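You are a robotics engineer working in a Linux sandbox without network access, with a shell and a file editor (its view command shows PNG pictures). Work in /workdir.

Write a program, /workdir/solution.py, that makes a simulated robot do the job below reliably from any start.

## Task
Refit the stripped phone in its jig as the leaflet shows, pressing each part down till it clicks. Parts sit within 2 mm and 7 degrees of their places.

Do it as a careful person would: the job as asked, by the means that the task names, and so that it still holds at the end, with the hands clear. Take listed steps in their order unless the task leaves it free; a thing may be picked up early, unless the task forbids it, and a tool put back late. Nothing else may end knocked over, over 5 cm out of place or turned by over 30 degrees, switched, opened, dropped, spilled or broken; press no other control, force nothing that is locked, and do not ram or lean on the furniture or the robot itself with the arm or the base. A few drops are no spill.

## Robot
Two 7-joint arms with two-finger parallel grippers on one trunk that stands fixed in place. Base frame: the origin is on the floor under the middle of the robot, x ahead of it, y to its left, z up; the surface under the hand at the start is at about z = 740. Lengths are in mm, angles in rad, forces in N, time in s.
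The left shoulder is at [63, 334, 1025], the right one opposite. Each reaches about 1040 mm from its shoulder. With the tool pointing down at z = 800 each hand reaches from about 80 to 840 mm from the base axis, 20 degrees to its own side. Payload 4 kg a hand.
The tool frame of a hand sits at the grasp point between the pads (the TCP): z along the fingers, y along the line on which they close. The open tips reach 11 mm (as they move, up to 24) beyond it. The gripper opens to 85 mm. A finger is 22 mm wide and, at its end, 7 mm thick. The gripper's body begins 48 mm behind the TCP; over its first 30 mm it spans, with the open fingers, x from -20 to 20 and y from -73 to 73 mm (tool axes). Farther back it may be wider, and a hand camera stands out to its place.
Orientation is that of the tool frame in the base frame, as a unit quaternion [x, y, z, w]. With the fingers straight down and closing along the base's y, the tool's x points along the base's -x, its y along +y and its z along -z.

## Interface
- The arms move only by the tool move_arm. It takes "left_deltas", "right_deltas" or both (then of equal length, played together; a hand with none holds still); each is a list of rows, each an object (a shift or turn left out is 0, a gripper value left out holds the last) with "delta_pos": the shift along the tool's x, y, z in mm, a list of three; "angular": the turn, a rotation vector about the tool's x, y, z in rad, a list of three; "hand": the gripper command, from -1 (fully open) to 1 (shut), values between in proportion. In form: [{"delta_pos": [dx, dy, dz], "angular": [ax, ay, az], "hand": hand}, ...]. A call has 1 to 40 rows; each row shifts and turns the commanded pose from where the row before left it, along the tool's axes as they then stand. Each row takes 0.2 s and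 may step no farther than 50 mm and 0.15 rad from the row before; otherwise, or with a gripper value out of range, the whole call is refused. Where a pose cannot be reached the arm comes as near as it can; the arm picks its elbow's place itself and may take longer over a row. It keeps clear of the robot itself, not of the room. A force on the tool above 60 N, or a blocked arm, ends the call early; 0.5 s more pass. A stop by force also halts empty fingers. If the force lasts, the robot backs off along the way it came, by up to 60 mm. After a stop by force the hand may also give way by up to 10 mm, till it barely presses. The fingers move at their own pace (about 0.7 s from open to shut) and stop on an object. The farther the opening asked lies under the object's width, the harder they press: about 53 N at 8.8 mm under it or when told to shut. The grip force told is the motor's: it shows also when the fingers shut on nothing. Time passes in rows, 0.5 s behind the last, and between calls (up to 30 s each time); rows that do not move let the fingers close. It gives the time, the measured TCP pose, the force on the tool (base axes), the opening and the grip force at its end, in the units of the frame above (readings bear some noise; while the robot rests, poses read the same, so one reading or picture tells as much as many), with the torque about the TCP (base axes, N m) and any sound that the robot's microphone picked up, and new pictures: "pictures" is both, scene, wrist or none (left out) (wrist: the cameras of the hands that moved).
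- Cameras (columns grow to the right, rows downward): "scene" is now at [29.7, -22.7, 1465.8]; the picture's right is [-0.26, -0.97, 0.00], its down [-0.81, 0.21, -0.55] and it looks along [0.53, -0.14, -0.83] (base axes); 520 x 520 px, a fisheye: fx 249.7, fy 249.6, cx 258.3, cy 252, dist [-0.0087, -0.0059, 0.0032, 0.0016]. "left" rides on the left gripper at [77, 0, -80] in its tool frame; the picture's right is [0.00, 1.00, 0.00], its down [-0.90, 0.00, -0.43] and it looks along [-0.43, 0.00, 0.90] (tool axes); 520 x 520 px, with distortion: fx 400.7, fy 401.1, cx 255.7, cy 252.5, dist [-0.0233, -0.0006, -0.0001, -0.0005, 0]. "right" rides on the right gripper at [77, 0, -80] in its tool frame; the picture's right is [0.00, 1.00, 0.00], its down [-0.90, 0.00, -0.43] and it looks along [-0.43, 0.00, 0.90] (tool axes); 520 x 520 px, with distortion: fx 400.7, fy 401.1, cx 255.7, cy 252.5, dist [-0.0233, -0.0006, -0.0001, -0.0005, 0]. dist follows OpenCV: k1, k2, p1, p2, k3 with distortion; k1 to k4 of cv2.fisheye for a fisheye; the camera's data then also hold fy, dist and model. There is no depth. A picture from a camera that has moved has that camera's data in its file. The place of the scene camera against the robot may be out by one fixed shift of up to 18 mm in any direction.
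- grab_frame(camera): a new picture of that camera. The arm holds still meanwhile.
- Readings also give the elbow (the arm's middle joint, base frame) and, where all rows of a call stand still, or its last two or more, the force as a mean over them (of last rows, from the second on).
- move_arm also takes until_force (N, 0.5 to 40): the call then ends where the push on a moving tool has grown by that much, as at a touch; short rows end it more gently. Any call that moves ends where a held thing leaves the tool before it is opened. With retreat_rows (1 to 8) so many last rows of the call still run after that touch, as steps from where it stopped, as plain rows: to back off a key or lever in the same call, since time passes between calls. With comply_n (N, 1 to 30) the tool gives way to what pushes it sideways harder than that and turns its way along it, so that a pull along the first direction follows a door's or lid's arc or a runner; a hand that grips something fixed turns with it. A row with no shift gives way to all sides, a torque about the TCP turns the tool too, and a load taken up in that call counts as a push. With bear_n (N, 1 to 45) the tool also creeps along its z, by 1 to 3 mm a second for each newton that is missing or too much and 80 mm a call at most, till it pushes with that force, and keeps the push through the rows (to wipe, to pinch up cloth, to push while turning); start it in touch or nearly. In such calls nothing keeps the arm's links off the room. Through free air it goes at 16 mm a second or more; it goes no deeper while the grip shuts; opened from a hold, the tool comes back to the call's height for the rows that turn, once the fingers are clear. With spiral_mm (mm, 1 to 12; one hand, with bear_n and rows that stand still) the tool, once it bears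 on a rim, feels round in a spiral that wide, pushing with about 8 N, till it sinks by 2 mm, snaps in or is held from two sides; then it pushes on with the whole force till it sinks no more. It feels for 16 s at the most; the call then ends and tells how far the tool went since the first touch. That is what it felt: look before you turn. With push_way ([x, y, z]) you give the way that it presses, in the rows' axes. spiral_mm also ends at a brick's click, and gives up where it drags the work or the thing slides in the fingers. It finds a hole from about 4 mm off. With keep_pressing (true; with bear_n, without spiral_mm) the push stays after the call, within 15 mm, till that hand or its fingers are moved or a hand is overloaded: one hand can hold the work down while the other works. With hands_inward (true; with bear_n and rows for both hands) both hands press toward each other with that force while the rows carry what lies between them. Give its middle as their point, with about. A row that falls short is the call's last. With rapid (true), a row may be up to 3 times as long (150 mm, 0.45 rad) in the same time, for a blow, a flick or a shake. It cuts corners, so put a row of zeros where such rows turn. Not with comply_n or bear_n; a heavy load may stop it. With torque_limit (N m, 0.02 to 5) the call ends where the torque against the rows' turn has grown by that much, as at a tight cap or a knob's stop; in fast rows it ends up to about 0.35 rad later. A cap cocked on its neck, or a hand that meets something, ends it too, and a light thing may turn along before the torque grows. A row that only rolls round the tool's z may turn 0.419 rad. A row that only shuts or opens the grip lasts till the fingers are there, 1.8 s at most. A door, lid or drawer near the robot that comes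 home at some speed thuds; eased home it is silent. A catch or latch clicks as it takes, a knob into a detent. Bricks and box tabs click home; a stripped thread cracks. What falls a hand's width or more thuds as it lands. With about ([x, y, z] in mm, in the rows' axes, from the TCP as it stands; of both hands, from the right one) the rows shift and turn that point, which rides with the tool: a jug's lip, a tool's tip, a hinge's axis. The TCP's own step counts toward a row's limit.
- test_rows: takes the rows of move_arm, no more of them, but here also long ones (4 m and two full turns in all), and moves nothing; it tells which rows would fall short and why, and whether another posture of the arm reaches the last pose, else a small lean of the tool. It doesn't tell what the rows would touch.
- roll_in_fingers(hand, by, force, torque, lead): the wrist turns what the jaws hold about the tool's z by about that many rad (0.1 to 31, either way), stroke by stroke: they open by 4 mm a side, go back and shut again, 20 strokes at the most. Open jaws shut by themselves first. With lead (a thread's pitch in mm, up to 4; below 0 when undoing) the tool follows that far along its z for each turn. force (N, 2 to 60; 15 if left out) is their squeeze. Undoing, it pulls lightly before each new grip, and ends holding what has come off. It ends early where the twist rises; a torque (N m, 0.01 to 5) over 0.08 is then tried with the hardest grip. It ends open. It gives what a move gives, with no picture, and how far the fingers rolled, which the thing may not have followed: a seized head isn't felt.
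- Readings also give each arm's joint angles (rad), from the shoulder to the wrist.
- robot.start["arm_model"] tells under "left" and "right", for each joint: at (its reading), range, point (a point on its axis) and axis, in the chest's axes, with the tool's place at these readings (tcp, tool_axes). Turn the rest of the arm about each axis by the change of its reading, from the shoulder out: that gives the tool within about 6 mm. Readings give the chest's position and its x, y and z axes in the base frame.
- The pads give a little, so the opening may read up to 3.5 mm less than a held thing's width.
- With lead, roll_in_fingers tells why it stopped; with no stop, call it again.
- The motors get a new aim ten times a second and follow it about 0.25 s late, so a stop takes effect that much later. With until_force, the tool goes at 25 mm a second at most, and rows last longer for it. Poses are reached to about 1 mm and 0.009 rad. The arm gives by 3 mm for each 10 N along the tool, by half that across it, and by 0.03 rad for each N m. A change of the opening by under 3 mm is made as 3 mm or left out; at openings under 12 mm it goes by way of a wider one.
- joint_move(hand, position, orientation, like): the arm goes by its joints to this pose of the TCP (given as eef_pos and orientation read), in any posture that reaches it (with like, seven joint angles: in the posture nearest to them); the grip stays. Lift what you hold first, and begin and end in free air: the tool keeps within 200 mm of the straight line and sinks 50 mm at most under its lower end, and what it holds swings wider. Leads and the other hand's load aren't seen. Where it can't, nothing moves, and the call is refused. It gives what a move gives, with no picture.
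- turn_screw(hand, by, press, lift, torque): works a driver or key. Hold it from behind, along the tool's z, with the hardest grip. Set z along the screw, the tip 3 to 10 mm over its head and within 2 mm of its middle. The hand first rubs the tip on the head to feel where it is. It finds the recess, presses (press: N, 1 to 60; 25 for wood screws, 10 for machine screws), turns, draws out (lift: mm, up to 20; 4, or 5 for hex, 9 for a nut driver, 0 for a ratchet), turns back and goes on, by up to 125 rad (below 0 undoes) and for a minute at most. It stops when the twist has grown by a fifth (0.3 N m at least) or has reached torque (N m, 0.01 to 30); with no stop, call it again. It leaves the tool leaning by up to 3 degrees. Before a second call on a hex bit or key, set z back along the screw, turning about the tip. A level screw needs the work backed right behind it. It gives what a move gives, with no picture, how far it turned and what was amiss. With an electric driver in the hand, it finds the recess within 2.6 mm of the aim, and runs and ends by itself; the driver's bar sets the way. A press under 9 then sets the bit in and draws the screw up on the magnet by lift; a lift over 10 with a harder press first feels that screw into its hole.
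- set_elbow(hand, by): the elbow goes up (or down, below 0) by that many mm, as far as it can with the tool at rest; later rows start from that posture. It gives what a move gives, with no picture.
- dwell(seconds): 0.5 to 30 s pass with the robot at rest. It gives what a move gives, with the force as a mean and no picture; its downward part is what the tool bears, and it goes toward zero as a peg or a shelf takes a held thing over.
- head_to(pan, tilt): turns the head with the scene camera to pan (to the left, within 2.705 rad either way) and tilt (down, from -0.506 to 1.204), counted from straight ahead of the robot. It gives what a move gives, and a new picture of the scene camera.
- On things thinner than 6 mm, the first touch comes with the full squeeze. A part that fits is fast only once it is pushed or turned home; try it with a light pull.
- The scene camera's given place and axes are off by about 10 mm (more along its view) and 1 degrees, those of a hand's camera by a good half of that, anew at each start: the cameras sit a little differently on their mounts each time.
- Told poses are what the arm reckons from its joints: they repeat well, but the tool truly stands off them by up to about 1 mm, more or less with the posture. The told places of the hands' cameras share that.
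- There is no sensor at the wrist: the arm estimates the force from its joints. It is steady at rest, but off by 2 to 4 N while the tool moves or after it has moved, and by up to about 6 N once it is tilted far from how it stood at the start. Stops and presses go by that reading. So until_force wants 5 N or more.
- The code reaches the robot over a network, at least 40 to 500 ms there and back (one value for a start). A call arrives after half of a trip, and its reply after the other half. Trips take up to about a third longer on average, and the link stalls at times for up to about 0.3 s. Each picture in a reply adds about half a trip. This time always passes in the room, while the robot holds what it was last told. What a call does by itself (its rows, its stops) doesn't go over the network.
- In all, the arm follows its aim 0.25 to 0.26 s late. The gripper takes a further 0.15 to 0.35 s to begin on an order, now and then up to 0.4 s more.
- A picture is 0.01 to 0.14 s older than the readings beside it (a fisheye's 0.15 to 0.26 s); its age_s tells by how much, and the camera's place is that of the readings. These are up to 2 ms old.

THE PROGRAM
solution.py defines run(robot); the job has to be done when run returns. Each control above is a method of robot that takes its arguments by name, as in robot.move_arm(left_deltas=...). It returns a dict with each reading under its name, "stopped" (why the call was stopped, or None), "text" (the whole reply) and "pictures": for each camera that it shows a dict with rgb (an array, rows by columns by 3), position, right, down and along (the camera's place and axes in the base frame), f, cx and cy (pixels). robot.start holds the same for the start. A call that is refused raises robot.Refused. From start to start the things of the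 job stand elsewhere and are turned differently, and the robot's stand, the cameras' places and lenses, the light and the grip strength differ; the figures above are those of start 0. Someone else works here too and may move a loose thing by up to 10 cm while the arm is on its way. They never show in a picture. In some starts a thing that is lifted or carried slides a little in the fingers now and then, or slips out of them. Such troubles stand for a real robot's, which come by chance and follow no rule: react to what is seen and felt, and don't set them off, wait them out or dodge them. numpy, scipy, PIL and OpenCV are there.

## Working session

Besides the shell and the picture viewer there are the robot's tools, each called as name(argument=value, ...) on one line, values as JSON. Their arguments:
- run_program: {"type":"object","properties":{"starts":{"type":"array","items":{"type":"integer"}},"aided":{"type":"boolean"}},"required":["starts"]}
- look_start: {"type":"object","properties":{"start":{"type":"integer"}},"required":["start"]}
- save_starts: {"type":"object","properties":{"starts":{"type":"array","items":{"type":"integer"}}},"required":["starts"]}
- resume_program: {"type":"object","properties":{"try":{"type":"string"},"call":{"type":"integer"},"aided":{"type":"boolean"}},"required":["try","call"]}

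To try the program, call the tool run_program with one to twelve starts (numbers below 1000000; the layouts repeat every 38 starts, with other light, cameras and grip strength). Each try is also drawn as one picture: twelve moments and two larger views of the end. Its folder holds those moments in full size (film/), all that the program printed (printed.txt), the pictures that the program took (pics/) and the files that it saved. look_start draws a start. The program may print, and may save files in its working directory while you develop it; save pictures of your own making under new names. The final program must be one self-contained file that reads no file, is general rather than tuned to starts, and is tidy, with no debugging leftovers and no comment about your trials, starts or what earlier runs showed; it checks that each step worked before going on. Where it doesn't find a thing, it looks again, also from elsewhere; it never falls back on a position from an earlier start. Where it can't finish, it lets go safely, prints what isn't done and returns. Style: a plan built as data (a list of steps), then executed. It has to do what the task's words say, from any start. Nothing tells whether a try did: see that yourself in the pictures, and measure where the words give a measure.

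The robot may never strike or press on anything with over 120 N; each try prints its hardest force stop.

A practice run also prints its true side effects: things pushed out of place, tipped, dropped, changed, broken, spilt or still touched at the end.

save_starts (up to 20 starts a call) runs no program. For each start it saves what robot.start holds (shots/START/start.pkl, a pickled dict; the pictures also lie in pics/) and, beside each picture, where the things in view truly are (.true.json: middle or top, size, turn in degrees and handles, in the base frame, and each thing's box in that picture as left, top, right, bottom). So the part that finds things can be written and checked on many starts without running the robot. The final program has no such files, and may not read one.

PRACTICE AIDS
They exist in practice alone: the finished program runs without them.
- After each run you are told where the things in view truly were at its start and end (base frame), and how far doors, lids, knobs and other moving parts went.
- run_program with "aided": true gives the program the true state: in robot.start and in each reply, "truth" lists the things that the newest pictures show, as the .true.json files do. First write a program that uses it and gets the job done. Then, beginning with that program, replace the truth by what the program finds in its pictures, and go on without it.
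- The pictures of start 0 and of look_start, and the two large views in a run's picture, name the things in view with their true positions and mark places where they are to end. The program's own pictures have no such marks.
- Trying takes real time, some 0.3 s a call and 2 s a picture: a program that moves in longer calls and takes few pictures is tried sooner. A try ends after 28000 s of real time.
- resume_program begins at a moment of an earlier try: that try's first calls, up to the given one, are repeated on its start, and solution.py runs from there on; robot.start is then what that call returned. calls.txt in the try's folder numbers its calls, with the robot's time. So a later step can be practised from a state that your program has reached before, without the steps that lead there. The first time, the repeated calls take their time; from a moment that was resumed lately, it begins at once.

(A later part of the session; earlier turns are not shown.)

```bash
cd /workdir/dev/src; cat 00_head.py 10_shape.py 15_models.py 17_plan.py
```

```text
"""Refit the stripped phone in its jig, part by part, in the leaflet's order.

Every thing is known by a small model made of coloured blocks.  The hand cameras
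are calibrated on the phone and on the fingers, a survey finds the parts, and each
one is measured from close by, picked, measured again in the fingers against its
pocket, set in and pressed till it clicks.  Parts that lie askew, upside down or
too far out are first laid flat on a free spot of the mat.
Lengths are in mm, angles in rad, forces in N; poses are 4 x 4 matrices.
"""
import math
from collections import namedtuple
from functools import cached_property, lru_cache
from itertools import product

import cv2
import numpy as np
from scipy.spatial.transform import Rotation

PI = math.pi
UP = np.array([0.0, 0.0, 1.0])


# ---------------------------------------------------------------- poses

def pose(shift=(0, 0, 0), turn=(0, 0, 0)):
    """The pose with this shift and this rotation vector."""
    result = np.eye(4)
    result[:3, :3] = cv2.Rodrigues(np.array(turn, float))[0]
    result[:3, 3] = shift
    return result


def flat(x, y, z, yaw=0.0):
    return pose((x, y, z), (0, 0, yaw))


def nudge(values):
    """A small change of pose, given as three shifts and three turns."""
    return pose(values[:3], values[3:6])


def inverse(frame):
    return np.linalg.inv(frame)


def carry(frame, points):
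    return np.asarray(points, float) @ frame[:3, :3].T + frame[:3, 3]


def raised(frame, height):
    return pose(height * UP) @ frame


def turn_of(frame):
    return Rotation.from_matrix(frame[:3, :3]).as_rotvec()


def yaw_of(frame):
    return math.atan2(frame[1, 0], frame[0, 0])


def tilt_of(frame):
    return math.acos(np.clip(frame[2, 2], -1, 1))


def wrap(angle, period=2 * PI):
    return (angle + period / 2) % period - period / 2


def norm(vectors):
    return np.linalg.norm(vectors, axis=-1)


# ---------------------------------------------------------------- shapes

Piece = namedtuple("Piece", "colour outline low high solid")
GROUNDS = ("mat", "grey", "beige")     # the colours that parts lie on


def prism(colour, outline, z):
    """A solid over this range of heights; with a single height, a mark painted on a face."""
    low, high = z if isinstance(z, tuple) else (z, z)
    return Piece(colour, np.array(outline, float), low, high, high > low)


def block(colour, x, y, z):
    return prism(colour, [(x[0], y[0]), (x[1], y[0]), (x[1], y[1]), (x[0], y[1])], z)


def disc(colour, x, y, radius, z):
    angles = np.arange(16) * PI / 8
    return prism(colour, np.c_[np.cos(angles), np.sin(angles)] * radius * 1.02 + (x, y), z)


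def span(middle, size):
    return middle - size / 2, middle + size / 2


class Boxes:
    """Solid boxes, each given by its lower and upper corner in one frame."""

    def __init__(self, corners):
        self.corners = np.array(corners, float).reshape(-1, 2, 3)

    @property
    def vertices(self):
        """The eight corners of each box."""
        return np.stack([self.corners[:, ends, (0, 1, 2)] for ends in np.ndindex(2, 2, 2)], 1)

    def hold(self, points):
        """Which points lie inside a box."""
        return ((points[:, None] > self.corners[:, 0]) & (points[:, None] < self.corners[:, 1])).all(2).any(1)

    def hide(self, points, eye, margin):
        """Which points the boxes, grown by the margin, hide from the eye."""
        ray = (eye - points + 1e-9)[:, None]
        one = (self.corners[:, 0] - margin - points[:, None]) / ray
        two = (self.corners[:, 1] + margin - points[:, None]) / ray
        enter, leave = np.minimum(one, two).max(2), np.maximum(one, two).min(2)
        return ((enter < leave) & (leave > 0) & (enter < 1)).any(1)

    def skin(self, step):
        """Points spread over the faces of the boxes."""
        points = []
        for low, high in self.corners:
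            axes = [np.linspace(a, b, 2 + int((b - a) / step)) for a, b in zip(low, high)]
            grid = np.stack(np.meshgrid(*axes), -1).reshape(-1, 3)
            points.append(grid[(np.isclose(grid, low) | np.isclose(grid, high)).any(1)])
        return np.concatenate(points)


class Shape:
    """A thing made of pieces, with its origin under its middle; later pieces cover earlier ones."""

    def __init__(self, *pieces, rounding=0.0, symmetry=1, grounds=GROUNDS):
        self.pieces, self.rounding, self.symmetry, self.grounds = pieces, rounding, symmetry, grounds
        self.colours = sorted({piece.colour for piece in pieces})
        self.solids = Boxes([[(*p.outline.min(0), p.low), (*p.outline.max(0), p.high)] for p in pieces if p.solid])
        corners = np.concatenate([p.outline for p in pieces])
        self.low, self.high = corners.min(0), corners.max(0)
        self.size = self.high - self.low
        self.height = max(p.high for p in pieces)
        index, height = self.top(self.low + self.size * np.mgrid[0.025:1:0.05, 0.025:1:0.05].reshape(2, -1).T)
        self.face = height[index >= 0].mean()

    def top(self, places):
        """The uppermost piece at each place (-1: none) and its height."""
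        index, height = np.full(len(places), -1), np.full(len(places), -1e3)
        for number, piece in enumerate(self.pieces):
            side = np.roll(piece.outline, -1, 0) - piece.outline
            away = places[:, None] - piece.outline
            inside = (side[:, 0] * away[..., 1] >= side[:, 1] * away[..., 0]).all(1) & (piece.high >= height - 0.01)
            index[inside], height[inside] = number, piece.high
        return index, height

    @cached_property
    def paint(self):
        """Points on the top, their colours, and how far they lie from the nearest edge."""
        places = self.low + self.size * np.mgrid[0.02:1:0.04, 0.02:1:0.04].reshape(2, -1).T
        index, height = self.top(places)
        room = norm(places[:, None] - self.edges[0][:, :2]).min(1)
        clear = (index >= 0) & (room > 0.5)
        return np.c_[places, height][clear], np.array([self.pieces[number].colour for number in index[clear]]), room[clear]

    @cached_property
    def tumbled(self):
        """The thing upside down and on its broad sides: each as a shape, with the thing's own pose in that shape's frame."""
        turns = [(PI, 0, 0)] + [np.roll((side * PI / 2, 0, 0), axis) * (1, 1, 0) for axis in (0, 1) for side in (-1, 1)
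                                if self.size[1 - axis] < 4 * self.height and (side > 0 or self.symmetry == 1)]
        result = []
        for turn in turns:
            corners = np.sort(carry(pose(turn=turn), self.solids.corners), 1)
            shift = -np.r_[(corners[:, 0, :2].min(0) + corners[:, 1, :2].max(0)) / 2, corners[:, 0, 2].min()]
            pieces = [block(piece.colour, *map(tuple, box.T))
                      for piece, box in zip([piece for piece in self.pieces if piece.solid], corners + shift)]
            result.append((Shape(*sorted(pieces, key=lambda piece: piece.high), rounding=self.rounding), pose(shift, turn)))
        return result

    @cached_property
    def edges(self):
        """Points on the edges, their directions, their weights and the step of colour across them."""
        step = max(0.8, self.size.sum() / 110)
        rows = []
        for number, piece in enumerate(self.pieces):
            for start, end in zip(piece.outline, np.roll(piece.outline, -1, 0)):
                length = norm(end - start)
                along = (end - start) / length
                out = np.array([along[1], -along[0]])
                spare = min(max(0.7, self.rounding), length / 2) if len(piece.outline) == 4 else length / 2
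                places = start + along * np.linspace(spare, length - spare, 1 + int((length - 2 * spare) / step))[:, None]
                inner, outer = self.top(places - 0.2 * out), self.top(places + 0.2 * out)
                for place, own, other, level in zip(places, inner[0], outer[0], outer[1]):
                    beside = self.pieces[other].colour if other >= 0 and abs(level - piece.high) < 0.9 else None
                    if own != number or beside == piece.colour or not (beside or piece.solid) or level > piece.high:
                        continue
                    change = np.subtract(COLOURS[piece.colour][0], COLOURS[beside][0]) if beside else np.zeros(3)
                    rows.append([*place, piece.high, *along, 0, 1.0, *change / max(norm(change), 1e-9)])
                    if piece.high - piece.low > 1.5 and level <= piece.low + 0.1:
                        rows.append([*place, piece.low, *along, 0, 0.25, 0, 0, 0])
        rows = np.array(rows)
        return rows[:, :3], rows[:, 3:6], rows[:, 6], rows[:, 7:]

    @lru_cache(maxsize=None)
    def pattern(self, cell):
        """The look from above as weights on a chart's layers: one for each colour, two for edges."""
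        rim = max(2.5, 1.5 * cell)
        half = int((norm(np.maximum(-self.low, self.high)) + 2 * rim) / cell)
        fine = (np.arange(3 * (2 * half + 1)) - 3 * half - 1) * cell / 3
        index = self.top(np.stack(np.meshgrid(fine, fine), -1).reshape(-1, 2))[0].reshape(len(fine), -1)
        away = cv2.distanceTransform((index < 0).astype(np.uint8), cv2.DIST_L2, 3) * cell / 3
        layers = []
        for colour in self.colours:
            own = np.isin(index, [n for n, piece in enumerate(self.pieces) if piece.colour == colour])
            near = cv2.distanceTransform((~own).astype(np.uint8), cv2.DIST_L2, 3) * cell / 3
            ring = (away > 0.5 * rim) & (near < 1.8 * rim)
            layers.append((own / max(own.sum(), 1) ** 0.5, ring))
        inside, outside = sum(own.sum() for own, _ in layers), sum(ring.sum() for _, ring in layers)
        layers = [cv2.resize(own / inside - 0.6 * ring / outside, (2 * half + 1,) * 2, interpolation=cv2.INTER_AREA) * 9
                  for own, ring in layers]
        points, along, weight, _ = (values[self.edges[2] == 1] for values in self.edges)
        columns, rows = np.round(points[:, :2] / cell + half).astype(int).T
        for part in (along[:, 1] ** 2 - along[:, 0] ** 2, -2 * along[:, 0] * along[:, 1]):
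            layers.append(np.zeros_like(layers[0]))
            np.add.at(layers[-1], (rows, columns), part / len(points))
        return np.dstack(layers).astype(np.float32)

    def turned_pattern(self, cell, yaw):
        layers = self.pattern(cell)
        half = len(layers) // 2
        spin = cv2.getRotationMatrix2D((half, half), -math.degrees(yaw), 1)
        layers = np.dstack([cv2.warpAffine(layer, spin, layer.shape) for layer in np.moveaxis(layers, 2, 0)])
        layers[..., -2:] = layers[..., -2:] @ flat(0, 0, 0, 2 * yaw)[:2, :2].T
        return layers


# ---------------------------------------------------------------- the hand

CAMERA_MOUNT = np.array([[0, -0.9025, -0.4308, 77], [1, 0, 0, 0], [0, -0.4308, 0.9025, -80], [0, 0, 0, 1]])


def tip_depth(opening):
    """How far the finger tips reach beyond the TCP: they swing on links 57.5 mm long."""
    return math.sqrt(57.5 ** 2 - (opening / 2 - 5.5) ** 2) - 33.0


@lru_cache(maxsize=None)
def gripper(opening):
    """The fingers and their links, in the tool's frame."""
    half, tip = opening / 2, tip_depth(opening)
    one = [[(-11, half, tip - 37.5), (11, half + 7, tip)],
           [(-8, half + 7, tip - 37.5), (8, half + 13, tip - 4)],
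           [(-19, half - 2, tip - 60), (19, half + 31, tip - 34)]]
    return Boxes(one + [[(low[0], -high[1], low[2]), (high[0], -low[1], high[2])] for low, high in one])


@lru_cache(maxsize=None)
def hand_skin(opening, play):
    """Points on the hand's outside, with the fingers anywhere between this opening and a wider one."""
    narrow, wide = gripper(opening).corners, gripper(opening + play).corners
    swept = np.stack([np.minimum(narrow, wide)[:, 0], np.maximum(narrow, wide)[:, 1]], 1)
    pads = Boxes(swept[[0, 1, 3, 4]]).skin(2.5)
    body = Boxes([*swept[[2, 5]], [(-20, -68, -80), (20, 68, -48)], [(-52, -45, -120), (45, 45, -48)],
                  [(40, -22, -115), (97, 22, -70)], [(-48, -48, -260), (85, 48, -120)]])
    return np.r_[pads[pads[:, 2] > tip_depth(opening) - 11], body.skin(16)]


class Fingers:
    """The outline of the finger pads against the table, as the hand's camera sees it."""
    solids = Boxes([])

    def __init__(self, opening):
        half, tip = opening / 2, tip_depth(opening)
        rows = []
        for side in (-1, 1):
            rows += [(-10.6, side * half, z, 0, 0, side) for z in np.arange(tip - 26, tip - 5)]
            rows += [(x, side * half, tip, side, 0, 0) for x in np.arange(-6, 7)]
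            rows += [(10.2, side * (half + y), tip - 1.3, 0, 1, 0) for y in np.arange(1.5, 5.6, 0.4)]
        rows = np.array(rows, float)
        self.edges = rows[:, :3], rows[:, 3:], np.ones(len(rows)), np.full((len(rows), 3), 0.58)


# ---------------------------------------------------------------- the things

# Each colour as it looks in full light, with the ranges of its brightness and of its saturation.
COLOURS = {
    "mat": ((100, 135, 115), (85, 145), (0.16, 0.23)), "grey": ((150, 150, 153), (105, 170), (0, 0.02)),
    "beige": ((186, 173, 130), (110, 190), (0.17, 0.28)), "paper": ((195, 198, 178), (150, 225), (0.05, 0.1)),
    "floor": ((115, 115, 118), (90, 170), (0, 0.02)), "tape": ((182, 182, 166), (150, 240), (0.04, 0.1)),
    "copper": ((175, 110, 65), (80, 170), (0.3, 0.6)), "pink": ((195, 140, 150), (120, 200), (0.15, 0.27)),
    "gold": ((200, 182, 105), (100, 230), (0.18, 0.6)), "red": ((165, 76, 68), (60, 150), (0.3, 1.0)),
    "black": ((56, 57, 59), (15, 85), (0, 0.05)), "silver": ((195, 195, 194), (115, 300), (0, 0.03)),
    "teal": ((55, 127, 127), (70, 170), (0.25, 0.6)), "purple": ((118, 85, 166), (85, 170), (0.22, 0.45)),
    "green": ((48, 103, 62), (45, 160), (0.3, 0.7)), "blue": ((58, 85, 135), (55, 210), (0.25, 0.8)),
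    "yellow": ((200, 162, 58), (85, 235), (0.45, 1.05)), "orange": ((215, 122, 52), (90, 190), (0.42, 1.05)),
}


def contacts(x, y):
    return [block("gold", span(x + side * 1.38, 1.85), span(y, 3.2), 0) for side in (-1, 1)]


def border(colour, x, y, width, z):
    """Four marks that run round a rectangle's middle, x and y from it, and leave out its corners."""
    return ([block(colour, (-71, 71), span(side * (y + width / 2), width), z) for side in (-1, 1)]
            + [block(colour, span(side * (x + width / 2), width), (-30, 30), z) for side in (-1, 1)])


PHONE = Shape(
    block("floor", (-75, 75), (-34, 34), 0), *border("red", 80.5, 39.5, 6, -0.5),
    *border("silver", 76.8, 35.8, 1.2, 2.2), *border("black", 78, 37, 1.5, 2.2),
    block("tape", (-18, 36), (10.4, 19.6), 0), block("tape", (-18, 36), (-19.6, -10.4), 0),
    block("copper", (-60.8, -38.6), (-29, -1), 0), block("pink", (-57.3, -48.1), (-16.7, -7.5), 0),
    *contacts(-60, 22), *contacts(-43, 22), *contacts(-70.5, -13), *contacts(60, 21.5), *contacts(60, 3), *contacts(60, -19),
    rounding=1.5, grounds=("mat",))


def slab(colour, length, width, z):
    return block(colour, span(0, length), span(0, width), z)


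def socket(x, y):
    """The black walls round a plug's place on a board."""
    return ([block("black", span(x + side * 4.2, 0.7), span(y, 14), (1, 2.3)) for side in (-1, 1)]
            + [block("black", span(x, 7.7), span(y + side * 6.65, 0.7), (1, 2.3)) for side in (-1, 1)]
            + [block("gold", span(x, 1.8), span(y, 9.6), 1.3)])


def pedestals(colour, *spots):
    return [block(colour, span(x, length), span(y, width), (5, 12)) for x, y, length, width in spots]


GREY_BOARD = Shape(
    slab("grey", 180, 170, (0, 5)),
    *pedestals("grey", (-60.3, 55, 7, 15), (0, 55, 10, 10), (60, 55, 12, 12), (-45, -5, 26, 14), (50, -25, 30, 30), (-45, -60, 9, 19)),
    rounding=10, grounds=("mat",))
BEIGE_BOARD = Shape(
    slab("beige", 190, 210, (0, 5)),
    *pedestals("beige", (-70, -60, 15, 8), (-5, -55, 22, 22), (65, -55, 20, 16), (-30, 18, 56, 46), (-44, 85, 7, 10), (44, 85, 7, 10)),
    rounding=10, grounds=("mat",))

JIG = Shape(
    slab("black", 234, 24, (-20, -15.5)), slab("black", 190, 99, (-20, -4)), slab("red", 174, 92, (-4, 0)),
    *[block("silver", span(side * 107, 9), (-4.5, 4.5), (-16, -13)) for side in (-1, 1)],
    *[block("silver", (-78, 78), span(side * 36.2, 1.6), (0, 2.2)) for side in (-1, 1)],
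    *[block("silver", span(side * 77.2, 1.6), (-37, 37), (0, 2.2)) for side in (-1, 1)],
    *[block("gold", span(x, 4), span(22, 4), (0, 9)) for x in (-72.4, -32)])
LEAFLET_FOOT = Shape(block("paper", (-210, 210), (0, 12), (0, 1)), grounds=("mat",))
LEAFLET = Shape(*[block("paper", (-213, 213), (0.51 * z - 5, 200), (z, z + 6)) for z in range(0, 270, 6)])

SMALL_CAMERA = Shape(slab("teal", 11.7, 11.7, (0, 4.8)), disc("black", 0, 0, 4.35, 5.3), symmetry=4)
LARGE_CAMERA = Shape(slab("silver", 14.5, 14.5, (0, 5.6)), disc("black", 0, 0, 5.35, 6.3), symmetry=4)
BUZZER = Shape(slab("silver", 17.8, 8.8, (0, 4.8)), slab("purple", 12.3, 6.8, 4.9), symmetry=2)
EARPIECE = Shape(slab("red", 6.9, 17.8, (0, 4.8)), slab("black", 3.6, 12.8, 5), rounding=1.2, symmetry=2)
MAIN_BOARD = Shape(
    slab("green", 35.8, 35.8, (0, 1)), block("silver", (-17.1, -0.3), (-17.25, 17.25), (1, 4.3)),
    block("black", (4.6, 12.4), (10, 17), (1, 2.4)), *socket(11.3, -4))
CLAMP = Shape(
    *[block("yellow", (-16.85, 16.85), span(side * 7.3, 2.8), (0, 5.2)) for side in (-1, 1)],
    *[block("yellow", span(side * 15.42, 2.86), (-5.9, 5.9), (3, 5.2)) for side in (-1, 1)],
    *[disc("yellow", side * 20.25, 0, 3.4, (4, 5.2)) for side in (-1, 1)], symmetry=2)
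SPEAKER = Shape(slab("black", 23.8, 19.8, (0, 5.4)), slab("silver", 16.2, 12.1, 5.7), rounding=1.2, symmetry=2)
CHARGING_BOARD = Shape(
    slab("blue", 26, 26, (0, 1)), block("black", (1.8, 12.7), (8.6, 12.7), (1, 4.2)),
    block("black", (1.8, 12.7), (-12.7, -4.7), (1, 4.2)), block("silver", (4.1, 12.6), (-1.3, 6.9), (1, 4.3)), *socket(-5.8, 0))
BATTERY = Shape(
    slab("black", 63.3, 53.6, (0, 5)), block("yellow", (-31.4, -21.2), (-26.1, 26.1), 5),
    block("silver", (6.1, 28.8), (-23, -14), 5))
RIBBON = Shape(
    slab("orange", 81.4, 11.1, (4, 4.5)), *[block("black", span(side * 44.1, 6.8), (-5.9, 5.9), (0, 4.3)) for side in (-1, 1)],
    *[block("silver", span(side * 44.1, 6.1), (-5.45, 5.45), 4.5) for side in (-1, 1)], symmetry=2)
PLUG_GUARD = Shape(
    *[block("silver", (-5.5, 5.5), span(side * 8.85, 0.8), (0, 4.6)) for side in (-1, 1)], slab("silver", 11, 18.5, (4.6, 5.2)),
    *[disc("black", 0, y, 0.8, 5.2) for y in (-5, 0, 5)], symmetry=2)
# ---------------------------------------------------------------- the plan

# Two opposite faces to hold a part by: turned about its z from closing along its y, they lie 'width' apart,
# are 'length' long about 'middle' and span the heights 'low' to 'high'.
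Grip = namedtuple("Grip", "turn middle length width low high")
# Where to press, in the part's frame, and how far the fingers stand apart for it.
Press = namedtuple("Press", "x y opening")
# The seat is where the part's foot ends, in the phone's frame; 'drop' is from how high it may be let go there.
Step = namedtuple("Step", "name shape seat grips presses drop")

PLAN = [
    Step("small camera", SMALL_CAMERA, (-43, 22, 0), [Grip(0, 0, 11.8, 11.8, 0, 4.8)], [Press(0, 0, 0)], 1.2),
    Step("large camera", LARGE_CAMERA, (-60, 22, 0), [Grip(0, 0, 14.5, 14.5, 0, 5.6)], [Press(0, 0, 0)], 1.2),
    Step("buzzer", BUZZER, (60, 3, 0), [Grip(0, 0, 17.8, 8.8, 0, 4.8), Grip(PI / 2, 0, 8.8, 17.8, 0, 4.8)],
         [Press(0, 0, 0)], 1.2),
    Step("earpiece", EARPIECE, (-70.5, -13, 0), [Grip(0, 0, 6.9, 17.8, 0, 4.8), Grip(PI / 2, 0, 17.8, 6.9, 0, 4.8)],
         [Press(0, 0, 0)], 1.2),
    Step("main board", MAIN_BOARD, (-45.5, -15, 0), [Grip(0, -8.7, 16.8, 34.5, 0.3, 4.3)], [Press(-3.5, 0, 0)], 1.2),
    Step("camera clamp", CLAMP, (-52.2, 22, 2.3), [Grip(0, 0, 33.7, 17.4, 0, 5.2)], [Press(0, 0, 8)], 1.2),
    Step("speaker", SPEAKER, (60, 21.5, 0), [Grip(PI / 2, 0, 19.8, 23.8, 0, 5.4), Grip(0, 0, 23.8, 19.8, 0, 5.4)],
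         [Press(0, 0, 0)], 1.2),
    Step("charging board", CHARGING_BOARD, (60, -19, 0), [Grip(0, 7.2, 10.9, 25.4, 0.4, 4.2)], [Press(4, 0, 0)], 3.8),
    Step("battery", BATTERY, (9, 0, 0), [Grip(0, 0, 63.3, 53.6, 0, 5)],
         [Press(0, 0, 0), Press(18, 0, 0), Press(-18, 0, 0)], 1.2),
    Step("ribbon", RIBBON, (10, -19, 1.6), [Grip(0, -44.1, 6.8, 11.8, 0, 4.4)],
         [Press(0, 0, 0), Press(-44.1, 0, 0), Press(44.1, 0, 0)], 2.5),
    Step("plug guard", PLUG_GUARD, (-34.2, -19, 1.9), [Grip(0, 0, 11, 18.5, 0, 5.2)], [Press(0, 0, 0)], 2.5),
]
# Parts that are easy to tell, or may lie over others, are looked for first.
SEARCH_ORDER = [RIBBON, BATTERY, MAIN_BOARD, CLAMP, SPEAKER, CHARGING_BOARD, LARGE_CAMERA, SMALL_CAMERA, EARPIECE,
                BUZZER, PLUG_GUARD]

PROUD = 1.1       # how far a part that is set in stands above its seat till it is pressed
CLEAR = 14.0      # the height over the phone's floor at which the hand and its load travel
PRESS_FORCES = (18, 24, 30, 35, 40, 44, 44)
MOST_MOVES, MOST_SEARCHES = 24, 4     # for one part
```

```bash
cd /workdir/dev/src; cat 27_bench.py 30_arm.py
```

```text
# ---------------------------------------------------------------- the table and what lies on it

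class Relief:
    """The heights of things on the table, each grown by a millimetre."""
    CELL, CORNER, CELLS = 0.5, np.array([200.0, -600.0]), (1900, 2400)

    def __init__(self, things, table):
        self.table, self.heights = table, np.full(self.CELLS, table, np.float32)
        boxes = [box for shape, place in things for box in carry(place, shape.solids.vertices)]
        for box in sorted(boxes, key=lambda box: box[:, 2].max()):
            outline = cv2.convexHull(np.ascontiguousarray(self.cells(box)[:, ::-1]))
            cv2.fillConvexPoly(self.heights, outline, float(box[:, 2].max()))
        self.heights = cv2.dilate(self.heights, cv2.getStructuringElement(cv2.MORPH_ELLIPSE, (5, 5)))

    def cells(self, points):
        return np.clip((points[..., :2] - self.CORNER) / self.CELL + 0.5, 0, np.subtract(self.CELLS, 1)).astype(np.int32)

    def lift(self, points):
        """How far the points have to rise to be clear of everything."""
        cells = self.cells(points)
        return float((self.heights[cells[..., 0], cells[..., 1]] - points[..., 2]).max())

    def free_spots(self, radius):
        """Places in front of the robot with bare mat for that radius around them."""
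        room = cv2.distanceTransform((self.heights <= self.table + 0.5).astype(np.uint8), cv2.DIST_L2, 3) * self.CELL
        spots = np.mgrid[400:721:10.0, -400:401:10.0].reshape(2, -1).T
        return spots[room[tuple(self.cells(spots).T)] > radius]


class Bench:
    """What is known of the things on the table."""

    def __init__(self, phone):
        self.phone, self.table = phone, phone[2, 3] - 20
        self.room, self.stands, self.loose, self.leads, self.fitted = None, {}, {}, {}, []
        self.missed = {step.shape: [] for step in PLAN}     # where a close look did not show the part

    def seat(self, step):
        return self.phone @ pose(step.seat)

    @property
    def cover(self):
        """The things that may hide a part, as (shape, pose)."""
        leaflet = [(shape, place) for shape, place in self.stands.items() if shape is LEAFLET]
        return leaflet + list(self.loose.items()) + [(step.shape, self.seat(step)) for step in self.fitted]

    @property
    def supports(self):
        return [(JIG, self.phone)] + list(self.stands.items())

    def relief(self, without=()):
        parts = [(shape, place) for shape, place in self.cover if shape not in (LEAFLET, *without)]
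        return Relief(self.supports + parts, self.table)

    def others(self, shape):
        return [thing for thing in self.cover if thing[0] is not shape]

    def underlay(self, shape, place, things, shifts=((0, 0),)):
        """Points of a part, shifted each way, and the height of the table or of the things at each."""
        points = np.concatenate([carry(place, shape.solids.skin(4)) + (x, y, 0) for x, y in shifts])
        heights = np.full(len(points), self.table)
        for other, frame in things:
            if other is not LEAFLET and norm((frame - place)[:2, 3]) < 200:
                heights = np.maximum(heights, frame[2, 3] + other.top(carry(inverse(frame), points)[:, :2])[1])
        return points, heights

    def gap(self, shape, place):
        """How far a part stands over the surface that it seems to lie on."""
        points, heights = self.underlay(shape, place, self.supports)
        return min(np.unique(points[:, 2].min() - heights), key=abs)

    def doubt(self, shape, place):
        """How much speaks against a part lying so: it may be sunk in, float, be overturned or lean on nothing."""
        slant = np.sort(abs(place[2, :3]))[1] > 1e-3
        if slant and norm(place[2, :2] * shape.size) < 2.5:
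            return 1.0
        if any(step.shape is shape and (abs((self.seat(step) - place)[:3, 3]) < 4).all() for step in PLAN):
            return 0.12 * (tilt_of(place) > 0.01)
        things = self.supports + self.others(shape)
        core = carry(place, shape.paint[0] * (1, 1, 0) + UP * shape.height * (0.35 if tilt_of(place) > 2 else 0.65))
        sunk = np.any([other.solids.hold(carry(inverse(frame), core)) for other, frame in things], 0)
        points, heights = self.underlay(shape, place, things, product((-2, 2), repeat=2))
        if (sunk | ~self.room.hold(core)).mean() > 0.4 or (points[:, 2] - heights).min() > 6:
            return 1.0
        return 0.12 * (tilt_of(place) > 1.2) + 0.22 * (self.gap(shape, place) > 3) + slant * (0.03 if np.ptp(heights) > 1 else 0.12)

    def chart_stands(self, pictures):
        """Find the mat's extent, the leaflet and the two boards."""
        chart = Chart(pictures, flat(680, 0, self.table + 2), (720, 1200), 3.0)
        mat = (chart.match("mat") > 0.5) & chart.seen
        x, y = (axis[mat.sum(index) > 0.25 * mat.sum(index).max()] for index, axis in enumerate(chart.axes))
        self.room = Boxes([(680 + x.min(), y.min(), self.table), (1200, y.max(), 1000)])
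        self.stands = {}
        score, foot = chart.spot(LEAFLET_FOOT, yaws=np.arange(-0.6, 0.6, 0.012) - PI / 2)[0]
        if score > 1.1:
            self.stands[LEAFLET] = flat(*foot[:2, 3], self.table, yaw_of(foot))
        for board in (GREY_BOARD, BEIGE_BOARD):
            score, place = chart.spot(board)[0]
            if score > 1.1:
                start = flat(*place[:2, 3], self.table, yaw_of(place))
                self.stands[board] = fit_shape(pictures, board, start, [3, 3, 0.01, 1e-5, 1e-5, 0.05], self.cover).place

    def chart_parts(self, pictures, shapes, screens=()):
        """List the likely places of these parts: first as lying flat, then those that are left as lying anyhow."""
        self.loose = {shape: place for shape, place in self.loose.items() if shape not in shapes}
        for anyhow in (False, True):
            sought = [shape for shape in SEARCH_ORDER if shape in shapes and shape not in self.loose]
            for shape, spots in self.spots(pictures, sought, screens).items():
                finds = self.sift(shape, spots, pictures if anyhow else [], [*self.cover, *screens])
                finds = distinct(sorted(finds, key=lambda find: -find.score))
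                self.leads[shape] = [find for find, least in zip(finds, (0.2, 0.3, 0.35)) if find.score > least]
                if anyhow or best_of(finds).score > SURE:
                    self.next_lead(shape)

    def spots(self, pictures, shapes, screens):
        """For each part, the places (score, pose, picture) that look most like it, but for those behind screens."""
        spots = {shape: [] for shape in shapes}
        for picture in pictures if shapes else []:
            frame, level = picture.frame, self.table + 10
            middle = frame[:3, 3] + frame[:3, 2] * (level - frame[2, 3]) / frame[2, 2]
            fine, coarse = (Chart([picture], flat(middle[0] + 20, middle[1], level), (380, 360), cell, [*self.cover, *screens])
                            for cell in (1.25, 2.5))
            for shape in shapes:
                spots[shape] += [(*spot, picture) for spot in (coarse if shape.size.max() > 25 else fine).spot(shape, 6)]
        return spots

    def sift(self, shape, spots, pictures, cover):
        """Fit the part to the best spots; while no fit is sure, measure it there and at the pedestals in the pictures."""
        def doubt(place):
            return self.doubt(shape, place) + sum(0.2 * (norm((place - empty)[:2, 3]) < 12) for empty in self.missed[shape])

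        finds = []
        for _, place, picture in sorted(spots, key=lambda spot: -spot[0]):
            if len(finds) < 50 and likeness(picture, shape, place, cover)[1] > 0.35:
                ray = place[:3, 3] - picture.frame[:3, 3]
                place = pose(-ray * (place[2, 3] - self.underlay(shape, place, self.supports)[1].max()) / ray[2]) @ place
                score, place = fit_shape([picture], shape, place, [2, 2, 0.01, 1e-5, 1e-5, 0.1], cover, (4, 3, 2, 1.5))
                finds += [Find(score - doubt(place), place)] if doubt(place) < 1 else []
        props = [Find(0, frame @ flat(*piece.outline.mean(0), piece.high - 3))
                 for board, frame in self.stands.items() if board is not LEAFLET for piece in board.pieces[1:]]
        for _, place in distinct(finds)[:8] + props:
            if best_of(finds).score < SURE:
                views = sorted(pictures, key=lambda picture: norm((picture.frame - place)[:3, 3]))
                views = [picture for picture in views if likeness(picture, shape, place, cover)[1] > 0.35][:2]
                finds += [measure(views, shape, place, cover, doubt)] if views else []
        return finds

    def next_lead(self, shape):
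        """Take the part to lie at the best place not yet looked at, if there is one."""
        self.loose.pop(shape, None)
        if self.leads[shape]:
            score, self.loose[shape] = self.leads[shape].pop(0)
            if score > SURE:
                self.leads[shape] = []

    def miss(self, shape):
        """Note that a part is not where it was taken to lie."""
        self.missed[shape].append(self.loose[shape])
        self.next_lead(shape)

    def release(self, shape, place):
        """Note a part as let go at this pose, from where it sinks onto what is under it."""
        points, heights = self.underlay(shape, place, self.supports + self.others(shape))
        self.loose[shape] = raised(place, -max(0, (points[:, 2] - heights).min() - 2))

    def is_set_in(self, step):
        """Whether a loose part lies so near to its seat that a press takes it home."""
        offset = inverse(self.seat(step)) @ self.loose[step.shape]
        swing = abs(wrap(yaw_of(offset), 2 * PI / step.shape.symmetry)) * step.shape.size.max() / 2
        return norm(offset[:2, 3]) < 1.3 and swing < 1.3 and tilt_of(offset) < 0.25

    def track_phone(self, picture, cover):
        """The phone's pose, by its own edges and those of the fitted parts: it has some play in its jig."""
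        things = [(PHONE, np.eye(4))] + [(step.shape, pose(step.seat)) for step in self.fitted]
        frame = inverse(picture.frame) @ self.phone
        values, shares = adjust([(picture, shape) for shape, _ in things],
                                lambda values: [frame @ nudge(values) @ seat for _, seat in things],
                                [1.5, 1.5, 0.3, 1e-6, 1e-6, 0.015], (6, 4, 3, 2, 1.5), cover)
        return self.phone @ nudge(values) if shares.max() > 0.3 else self.phone

    def over_phone(self, place):
        return (abs(carry(inverse(self.phone), place[:3, 3])[:2]) < (80, 40)).all()

    def observe(self, shape, pictures):
        """Measure a loose part and its neighbours in close pictures; gives whether the part is there."""
        guess = self.loose[shape]
        if self.over_phone(guess):
            self.phone = self.track_phone(pictures[-1], self.cover)
            for picture in pictures[:-1]:
                picture.told = self.phone @ inverse(self.track_phone(picture, self.cover)) @ picture.told
        score, place = measure(pictures, shape, guess, self.others(shape), lambda place: self.doubt(shape, place))
        if score < 0.35:
            return False
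        gap = self.gap(shape, place)
        if abs(gap) < 2.7 and not self.over_phone(place):
            ray = place[:3, 3] - np.mean([picture.frame[:3, 3] for picture in pictures], 0)
            place = pose(-0.8 * gap * ray / ray[2]) @ place
        self.loose[shape], self.leads[shape], self.missed[shape] = place, [], []
        for other, where in list(self.loose.items()):
            if other is not shape and norm((where - place)[:2, 3]) < other.size.max() / 2 + 50:
                score, where = fit_shape(pictures, other, where, [2, 2, 0.3, 1e-3, 1e-3, 0.05], self.cover)
                if score > 0.4:
                    self.loose[other] = where
        return True

    def observe_held(self, shape, held, picture):
        """Measure how a part sits in the fingers, and the phone under it; gives a find of the part's pose in the tool."""
        tool = picture.frame @ picture.camera.fingers
        expected, size = tool @ held, shape.size.max() + 24
        chart = Chart([picture], expected @ pose(shape.face * UP), (size, size), max(0.5, size / 100))
        spots = [spot for _, spot in chart.spot(shape, 2, np.arange(-1, 2) * 0.04)]
        finds = [fit_shape([picture], shape, start, [1, 1, 0.03, 0.01, 0.01, 0.05], self.cover) for start in [expected] + spots]
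        score, place = max(finds, key=lambda find: find.score - 0.03 * norm((find.place - expected)[:3, 3]))
        place = place if score > 0.22 else expected
        self.phone = self.track_phone(picture, self.cover + [(shape, place)])
        return Find(score, inverse(tool) @ place)
# ---------------------------------------------------------------- the arms

UPPER_ARM, FOREARM, WRIST = 421.0, 314.0, (0, 0, -310)
STIFFNESS = (3.0, 3.0, 1.3)     # the force for each mm by which the aim lies beyond a tool that bears on something


class Trouble(Exception):
    """A step that did not go as it should."""


def pointing(yaw, lean=(0, 0), at=(0, 0, 0)):
    """The tool with its fingers down, turned about the vertical and then leant about a level axis."""
    return pose(at, (*lean, 0)) @ flat(0, 0, 0, yaw) @ np.diag([-1.0, 1.0, -1.0, 1.0])


def bearing(tool):
    """The yaw and the lean that 'pointing' needs to give this tool."""
    axis = np.cross(-UP, tool[:3, 2])
    lean = axis / max(norm(axis), 1e-9) * math.atan2(norm(axis), -tool[2, 2])
    return yaw_of(pose(turn=-lean) @ tool) + PI, lean[:2]


class Arm:
    def __init__(self, robot, side, sounds):
        self.robot, self.side, self.sign = robot, side, 1 if side == "right" else -1
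        self.shoulder = np.add(robot.start["chest position"], (60, -330 * self.sign, 0))
        self.camera, self.sounds = Camera(), sounds
        self.read(robot.start)
        self.aim = self.tool

    def read(self, reply):
        self.tool = pose(reply[self.side + "_eef_pos"], Rotation.from_quat(reply[self.side + "_orientation"]).as_rotvec())
        self.opening, self.squeeze = reply[self.side + "_opening"], reply[self.side + "_grip_force"]
        self.joints, self.force = reply[self.side + "_joint angles"], np.array(reply[self.side + "_contact_force"])
        self.listen(reply)

    def listen(self, reply):
        for line in reply["text"].splitlines():
            if line.startswith("heard:"):
                self.sounds += [sound.strip() for sound in line[6:].split(",")]

    def wrist(self, tool):
        """How far the wrist stands from the shoulder, in which direction, and how far it has to roll."""
        offset = carry(tool, WRIST) - self.shoulder
        azimuth = math.atan2(offset[1], offset[0])
        return norm(offset), azimuth, wrap(bearing(tool)[0] - azimuth - PI)

    def reaches(self, tool):
        """Whether the arm gets to a pose with its elbow up and its wrist well bent."""
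        distance, azimuth, roll = self.wrist(tool)
        if not (250 < distance < 728 and abs(roll) < 2.75):
            return False
        rise = math.asin((carry(tool, WRIST)[2] - self.shoulder[2]) / distance)
        forearm = rise - math.acos((FOREARM ** 2 + distance ** 2 - UPPER_ARM ** 2) / (2 * FOREARM * distance))
        fingers = math.atan2(tool[2, 2], tool[0, 2] * math.cos(azimuth) + tool[1, 2] * math.sin(azimuth))
        return 0.25 < forearm - fingers < 1.9

    @property
    def strayed(self):
        """Whether the elbow has crept sideways, as it does in the course of many moves."""
        return not 0.05 < self.joints[2] + 0.2 * self.sign * self.wrist(self.tool)[2] < 0.9

    def path(self, start, goal, step=45.0):
        """Poses on the straight way between two poses; the wrist rolls within its range."""
        ends = [np.r_[tool[:3, 3], sum(self.wrist(tool)[1:]) + PI, bearing(tool)[1]] for tool in (start, goal)]
        change = ends[1] - ends[0]
        count = max(1, math.ceil(norm(change[:3]) / step), math.ceil(norm(change[3:]) / 0.13))
        return [pointing(p[3], p[4:], p[:3]) for p in np.linspace(*ends, count + 1)[1:]]

    def rows(self, goals, step):
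        """The rows that take the aim through the poses in turn."""
        rows = []
        for goal in goals:
            for waypoint in self.path(self.aim, goal, step):
                change, self.aim = inverse(self.aim) @ waypoint, waypoint
                rows.append({"delta_pos": change[:3, 3].tolist(), "angular": turn_of(change).tolist()})
        return rows

    def play(self, rows, **guard):
        """Run the rows; gives why they ended early, if they did."""
        for first in range(0, len(rows), 40):
            reply = self.robot.move_arm(**{self.side + "_deltas": rows[first:first + 40]}, **guard)
            self.read(reply)
            if reply["stopped"] or "out of reach" in reply["text"]:
                self.aim = self.tool
                return reply["stopped"] or "out of reach"
        return None

    def move(self, goal, step=45.0):
        """Go to a pose through free air."""
        stop = self.play(self.rows([goal], step) + [{}] * 2)
        if stop:
            raise Trouble(f"the {self.side} arm: {stop}")
        miss = inverse(self.aim) @ self.tool
        self.aim = self.aim @ pose(0.4 * miss[:3, 3], 0.4 * turn_of(miss))

    def settle(self, goal, within=(0.5, 0.5, 1.5)):
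        """Go to a pose, and anew from a little higher while the arm comes to rest too far from it."""
        for attempt in range(4):
            if attempt or norm((self.aim - goal)[:3, 3]) < 3:
                self.move(raised(goal, 4))
            self.move(goal, step=15)
            if (abs(self.tool - goal)[:3, 3] < within).all():
                break

    def feel(self, force, *goals):
        """Go slowly through the poses till the push has grown by the force; gives whether it did."""
        return bool(self.play(self.rows(goals, 3), until_force=force))

    def bear(self, force):
        """Push straight down with about this force; the aim also yields sideways, as a slanting push jams a part."""
        shift = (self.force - force * UP) / STIFFNESS
        inward = (self.shoulder - self.aim[:3, 3]) * (1, 1, 0)
        self.play(self.rows([pose(shift - 0.15 * shift[2] * inward / norm(inward)) @ self.aim], 4) + [{}] * 3)

    def grip(self, opening):
        self.play([{"hand": float(np.clip(1 - opening / 42.5, -1, 1))}])
        self.play([{}] * 2)

    @property
    def rest(self):
        return pointing(PI, at=self.shoulder + (340, 0, -55))

    def swing(self, goal):
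        """Go to a pose high over the table by the joints, which puts the elbow up and a little inward."""
        self.read(self.robot.joint_move(
            hand=self.side, position=goal[:3, 3].tolist(), orientation=Rotation.from_matrix(goal[:3, :3]).as_quat().tolist(),
            like=[0.4, 0.3, 0.4, 1.9, 0, 0.8, 0]))
        self.aim = goal

    def look(self):
        reply = self.robot.grab_frame(camera=self.side)
        self.listen(reply)
        data = reply["pictures"][self.side]
        self.camera.drifts.append(data["position"] - carry(self.tool, CAMERA_MOUNT[:3, 3]))
        return Picture(data, self.camera, self.opening)


def viewing(eye, forward=0.0):
    """The tool pose that has its camera at the eye, looking down and by an angle forward."""
    return pose(eye, (0, -forward, 0)) @ flat(0, 0, 0, PI / 2) @ np.diag([-1.0, 1.0, -1.0, 1.0]) @ inverse(CAMERA_MOUNT)
```

```bash
cd /workdir/dev/src; cat 40_moves.py
```

```text
# ---------------------------------------------------------------- choosing moves

# A move begins with the tool at a pose and the fingers at an opening.  Its kind is "seat" or "aside" (take the part,
# which then is 'held' so in the tool, and put it in its pocket or, at that 'pitch', on the mat), "drag" or "push"
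# (slide it by the 'shift' with shut fingers on it or behind it), "press" or "look".
Move = namedtuple("Move", "cost kind step arm tool opening grip held pitch shift", defaults=[None] * 4)

PITCHES = (0, 0.1, 0.2, 0.35, 0.5, 0.65, 0.8, -0.1, -0.2, -0.35, -0.5, -0.65)     # above 0 the camera swings up
COMPASS = np.arange(24) * PI / 12


def pitched(yaw, pitch):
    return pointing(yaw) @ pose(turn=(0, pitch, 0))


def finger_ends(opening, pitch, inset):
    """Takes a frame at the fingers' ends, near their lower corner if they are pitched, to the tool's."""
    return pose(((11 - inset) * np.clip(pitch / 0.2, -1, 1), 0, -tip_depth(opening)))


def grasps(step, place, relief, pitches):
    """All ways (cost, tool, opening, grip, held) to take a part so that the hand is clear and both pads get enough of it."""
    for turn, grip in product(range(step.shape.symmetry), step.grips):
        part = place @ flat(0, 0, 0, turn * 2 * PI / step.shape.symmetry)
        frame = part @ flat(grip.middle, 0, (grip.low + grip.high) / 2, grip.turn)
        spread = np.mgrid[-0.475:0.5:0.05, -0.5:0.6, -0.475:0.5:0.05].transpose(2, 1, 3, 0).reshape(2, -1, 3)
        faces = carry(frame, spread * (grip.length, grip.width, grip.high - grip.low))
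        slope, yaw = math.asin(np.clip(frame[2, 1], -1, 1)), math.atan2(frame[1, 1], frame[0, 1]) - PI / 2
        if abs(slope) > 0.6:
            continue
        depth = tip_depth(grip.width)
        tips = [[(x, y * grip.width, depth) for x in (-11, 11)] for y in (-0.5, 0.5)]
        enough = min(30.0, grip.length * (grip.high - grip.low - 2.1))
        rolls = (0, slope / 2, slope) if abs(slope) > 0.07 else (0, 0.07, -0.07) if grip.width < 13 and len(pitches) > 1 else (0,)
        for roll, flip, pitch, slide in product(rolls, (0, PI), pitches, (0, -3, 3, -6, 6, -10, 10, -14, 14)):
            level = flat(*frame[:3, 3], yaw)
            tool = level @ pose((slide, 0, 0), (roll, 0, 0)) @ pitched(flip, pitch) @ finger_ends(grip.width, pitch, 4)
            tool = raised(tool, (np.sort(faces[..., 2].min(1)) + 0.7 - np.sort(carry(tool, tips)[..., 2].min(1))).min())
            squared = level @ pose(turn=(roll - slope, 0, 0)) @ inverse(level) @ part
            for play in (9, 5):
                clear = raised(tool, max(0, relief.lift(carry(tool, hand_skin(grip.width, play))) + 0.6))
                x, _, z = carry(inverse(clear), faces).T
                area = ((abs(x) < 10) & (z < depth - 1.3)).mean(0).min() * grip.length * (grip.high - grip.low)
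                if area > min(8.0, 0.6 * enough):
                    cost = 3 * abs(pitch) + 6 * abs(roll - slope) + 0.08 * abs(slide) + 0.15 * (9 - play) + 0.6 * (grip.width < 8)
                    yield cost + 3 * max(0, 1 - area / enough), clear, grip.width + play, grip, inverse(clear) @ squared


def effort(arm, tool):
    """The cost of getting the arm to a pose: infinite out of reach."""
    if not (arm.reaches(tool) and arm.reaches(raised(tool, 35))):
        return math.inf
    distance, _, roll = arm.wrist(tool)
    return max(0, distance - 660) / 80 + 3 * max(0, abs(roll) - 2.1) ** 2 + max(0, 330 - distance) / 80


def detour(arm, tool):
    """A small cost that keeps the choice with the arm and the posture of the last look."""
    return 0.4 * (norm(arm.aim[:3, 3] - tool[:3, 3]) > 150) + 0.4 * min(1, 3 * norm(turn_of(inverse(arm.aim) @ tool)))


def taking_moves(bench, arms, step, place, relief, pitches=PITCHES):
    """The possible moves that take a part from that place to its seat or, dearer, lay it down nearer and flatter."""
    lean_to = PI / 2 if tilt_of(place) > 2.2 else 0
    for cost, tool, opening, grip, held in grasps(step, place, relief, pitches):
        costs = {arm: cost + effort(arm, tool) for arm in arms}
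        if min(costs.values()) == math.inf:
            continue
        at_seat = raised(bench.seat(step), PROUD) @ inverse(held)
        drop = relief.lift(carry(at_seat, hand_skin(grip.width, 4))) + 0.3
        swing = abs(wrap(yaw_of(tool @ held) - yaw_of(bench.phone)))
        righting, pitch = min((3 * abs(tilt_of(pitched(0, pitch) @ held) - lean_to) + 0.5 * abs(pitch), pitch) for pitch in PITCHES)
        stand = np.ptp(carry(pitched(0, pitch) @ held, step.shape.solids.vertices)[..., 2])
        for arm, cost in costs.items():
            move = Move(cost + detour(arm, tool), "aside", step, arm, tool, opening, grip, held, pitch)
            if tilt_of(place) < 0.07 and drop < step.drop:
                yield move._replace(kind="seat", cost=move.cost + effort(arm, at_seat) + 0.5 * max(drop, 0) + 0.3 * swing)
            if righting < 2.0:
                yield move._replace(cost=move.cost + 4 + 2 * righting + 0.1 * stand)


def free_shifts(bench, shape, lying):
    """Level shifts of a part on which it meets nothing new and ends in the open on the same surface."""
    things, body = bench.supports + bench.others(shape), carry(lying, shape.solids.skin(3))
    body[:, 2] = np.maximum(body[:, 2], body[:, 2].min() + 1.5)
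    for angle in COMPASS:
        way, met = np.array([math.cos(angle), math.sin(angle), 0]), math.inf
        for length in range(0, 165, 5):
            before, met = met, sum(other.solids.hold(carry(inverse(frame), body + length * way)).sum() for other, frame in things)
            if met > before:
                break
            if length in (15, 30, 50, 75, 100, 130, 160):
                points, heights = bench.underlay(shape, pose(length * way) @ lying, things, product((-4, 4), repeat=2))
                if abs(heights - points[:, 2].min()).max() < 1:
                    yield length * way


def sliding_moves(bench, arms, step):
    """The possible moves that slide a part to where it is easy to take."""
    shape, place = step.shape, bench.loose[step.shape]
    lying = raised(place, -bench.gap(shape, place))
    floor = carry(lying, shape.solids.vertices)[..., 2].min()
    if 0.07 < tilt_of(place) < 1.2:
        lying = flat(*place[:2, 3], floor, yaw_of(place))
    with_it, relief, skin = bench.relief(), bench.relief(without=[shape]), hand_skin(0, 0)
    ends = [(cheapest(taking_moves(bench, arms, step, pose(shift) @ lying, relief, (0,))), shift)
            for shift in free_shifts(bench, shape, lying)]
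    ends = sorted(((move.cost + norm(shift) / 80, shift) for move, shift in ends if move), key=lambda end: end[0])
    top = carry(place, (step.grips[0].middle, 0, shape.height * (tilt_of(place) < 1.2)))
    for yaw, pitch in product(COMPASS, PITCHES[:7]):
        ends_at = pitched(yaw, pitch) @ finger_ends(0, 4 * pitch, 0)
        on_top = raised(pose(top) @ ends_at, with_it.lift(carry(pose(top) @ ends_at, skin)))
        for cost, shift in ends[:12] if any(arm.reaches(on_top) for arm in arms) else []:
            way, starts = shift / norm(shift), [("drag", on_top, 0, 2.5)] * bool(floor < bench.table + 1)
            heading = math.atan2(way[1], way[0])
            for side in (0, -4, 4) if abs(wrap(yaw - heading, PI / 2)) < 0.1 else []:
                behind = (pose(carry(flat(*place[:2, 3], floor + 1, heading), (-back, side, 0))) @ ends_at for back in range(8, 70, 2))
                tool = next((tool for tool in behind if with_it.lift(carry(tool, skin)) < -0.5), None)
                starts += [("push", pose(-2 * way) @ tool, 4, 0.5)] if tool is not None else []
            for kind, tool, slack, room in starts:
                path = [pose(length * way) @ tool for length in np.linspace(0, norm(shift) + slack, int(norm(shift) / 8) + 2)]
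                if all(relief.lift(carry(point, skin)) < -room for point in path):
                    for arm in arms:
                        total = 2.5 + cost + max(effort(arm, tool), effort(arm, path[-1])) + detour(arm, tool) + pitch + slack / 4
                        yield Move(total, kind, step, arm, tool, 35, shift=shift + slack * way)


def clearing_moves(bench, arms, step):
    """The possible moves that lay a part's neighbour aside; dear ones unless the part can then be taken."""
    place = bench.loose[step.shape]
    for other in PLAN:
        where = bench.loose.get(other.shape)
        room = math.inf if other is step or where is None else norm((where - place)[:2, 3]) - other.shape.size.max() / 2
        if room < 50:
            then = cheapest(taking_moves(bench, arms, step, place, bench.relief(without=[step.shape, other.shape])))
            for move in taking_moves(bench, arms, other, where, bench.relief(without=[other.shape])):
                if move.kind == "aside" and (then or room < 30):
                    yield move._replace(cost=move.cost + (then.cost - 1.5 if then else 5 + room / 10))


def pressing_moves(bench, arms, step, press):
    """The possible ways to put the fingers' ends on a part that lies at its seat, and on nothing beside it."""
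    spot = bench.seat(step) @ flat(press.x, press.y, step.shape.height, step.grips[0].turn)
    relief, skin = bench.relief(without=[step.shape]), hand_skin(press.opening, 0)
    for arm, flip, pitch, slide in product(arms, (0, PI), PITCHES, (0, -3.5, 3.5)):
        tool = spot @ pose((slide, 0, 0)) @ pitched(flip, pitch) @ finger_ends(press.opening, 4 * pitch, 0)
        cost = effort(arm, tool) + detour(arm, tool) + 8 * abs(pitch) + abs(slide) * (0.3 if pitch else 0.03)
        yield Move(cost + 3 * max(0, relief.lift(carry(tool, skin))), "press", step, arm, raised(tool, PROUD), step.grips[0].width + 9)


def looking_moves(bench, arms, step):
    """The possible poses from which to look at a part for which there is no other move yet."""
    place, relief = bench.loose[step.shape], bench.relief()
    for arm, yaw, pitch, up in product(arms, COMPASS[::2], PITCHES[:7], (30, 60)):
        tool = pose(place[:3, 3] + up * UP) @ pitched(yaw, pitch) @ finger_ends(45, 0, 0)
        if relief.lift(carry(tool, hand_skin(45, 0))) < -3:
            yield Move(effort(arm, tool) + detour(arm, tool) + pitch + up / 100, "look", step, arm, tool, 45)


def alike(one, other):
    """Whether two moves put the same arm to the same part in about the same posture."""
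    change = inverse(one.tool) @ other.tool
    return one.step is other.step and one.arm is other.arm and norm(change[:3, 3]) < 25 and norm(turn_of(change)) < 0.3


def cheapest(moves, tried=()):
    """The best of the moves; those like one that has been tried count as dearer."""
    best = None
    for move in sorted((move for move in moves if move.cost < math.inf), key=lambda move: move.cost):
        if best is None or move.cost < best.cost:
            cost = move.cost + 1.5 * sum((move.grip is None) == (old.grip is None) and alike(move, old) for old in tried)
            best = move._replace(cost=cost) if best is None or cost < best.cost else best
    return best
```

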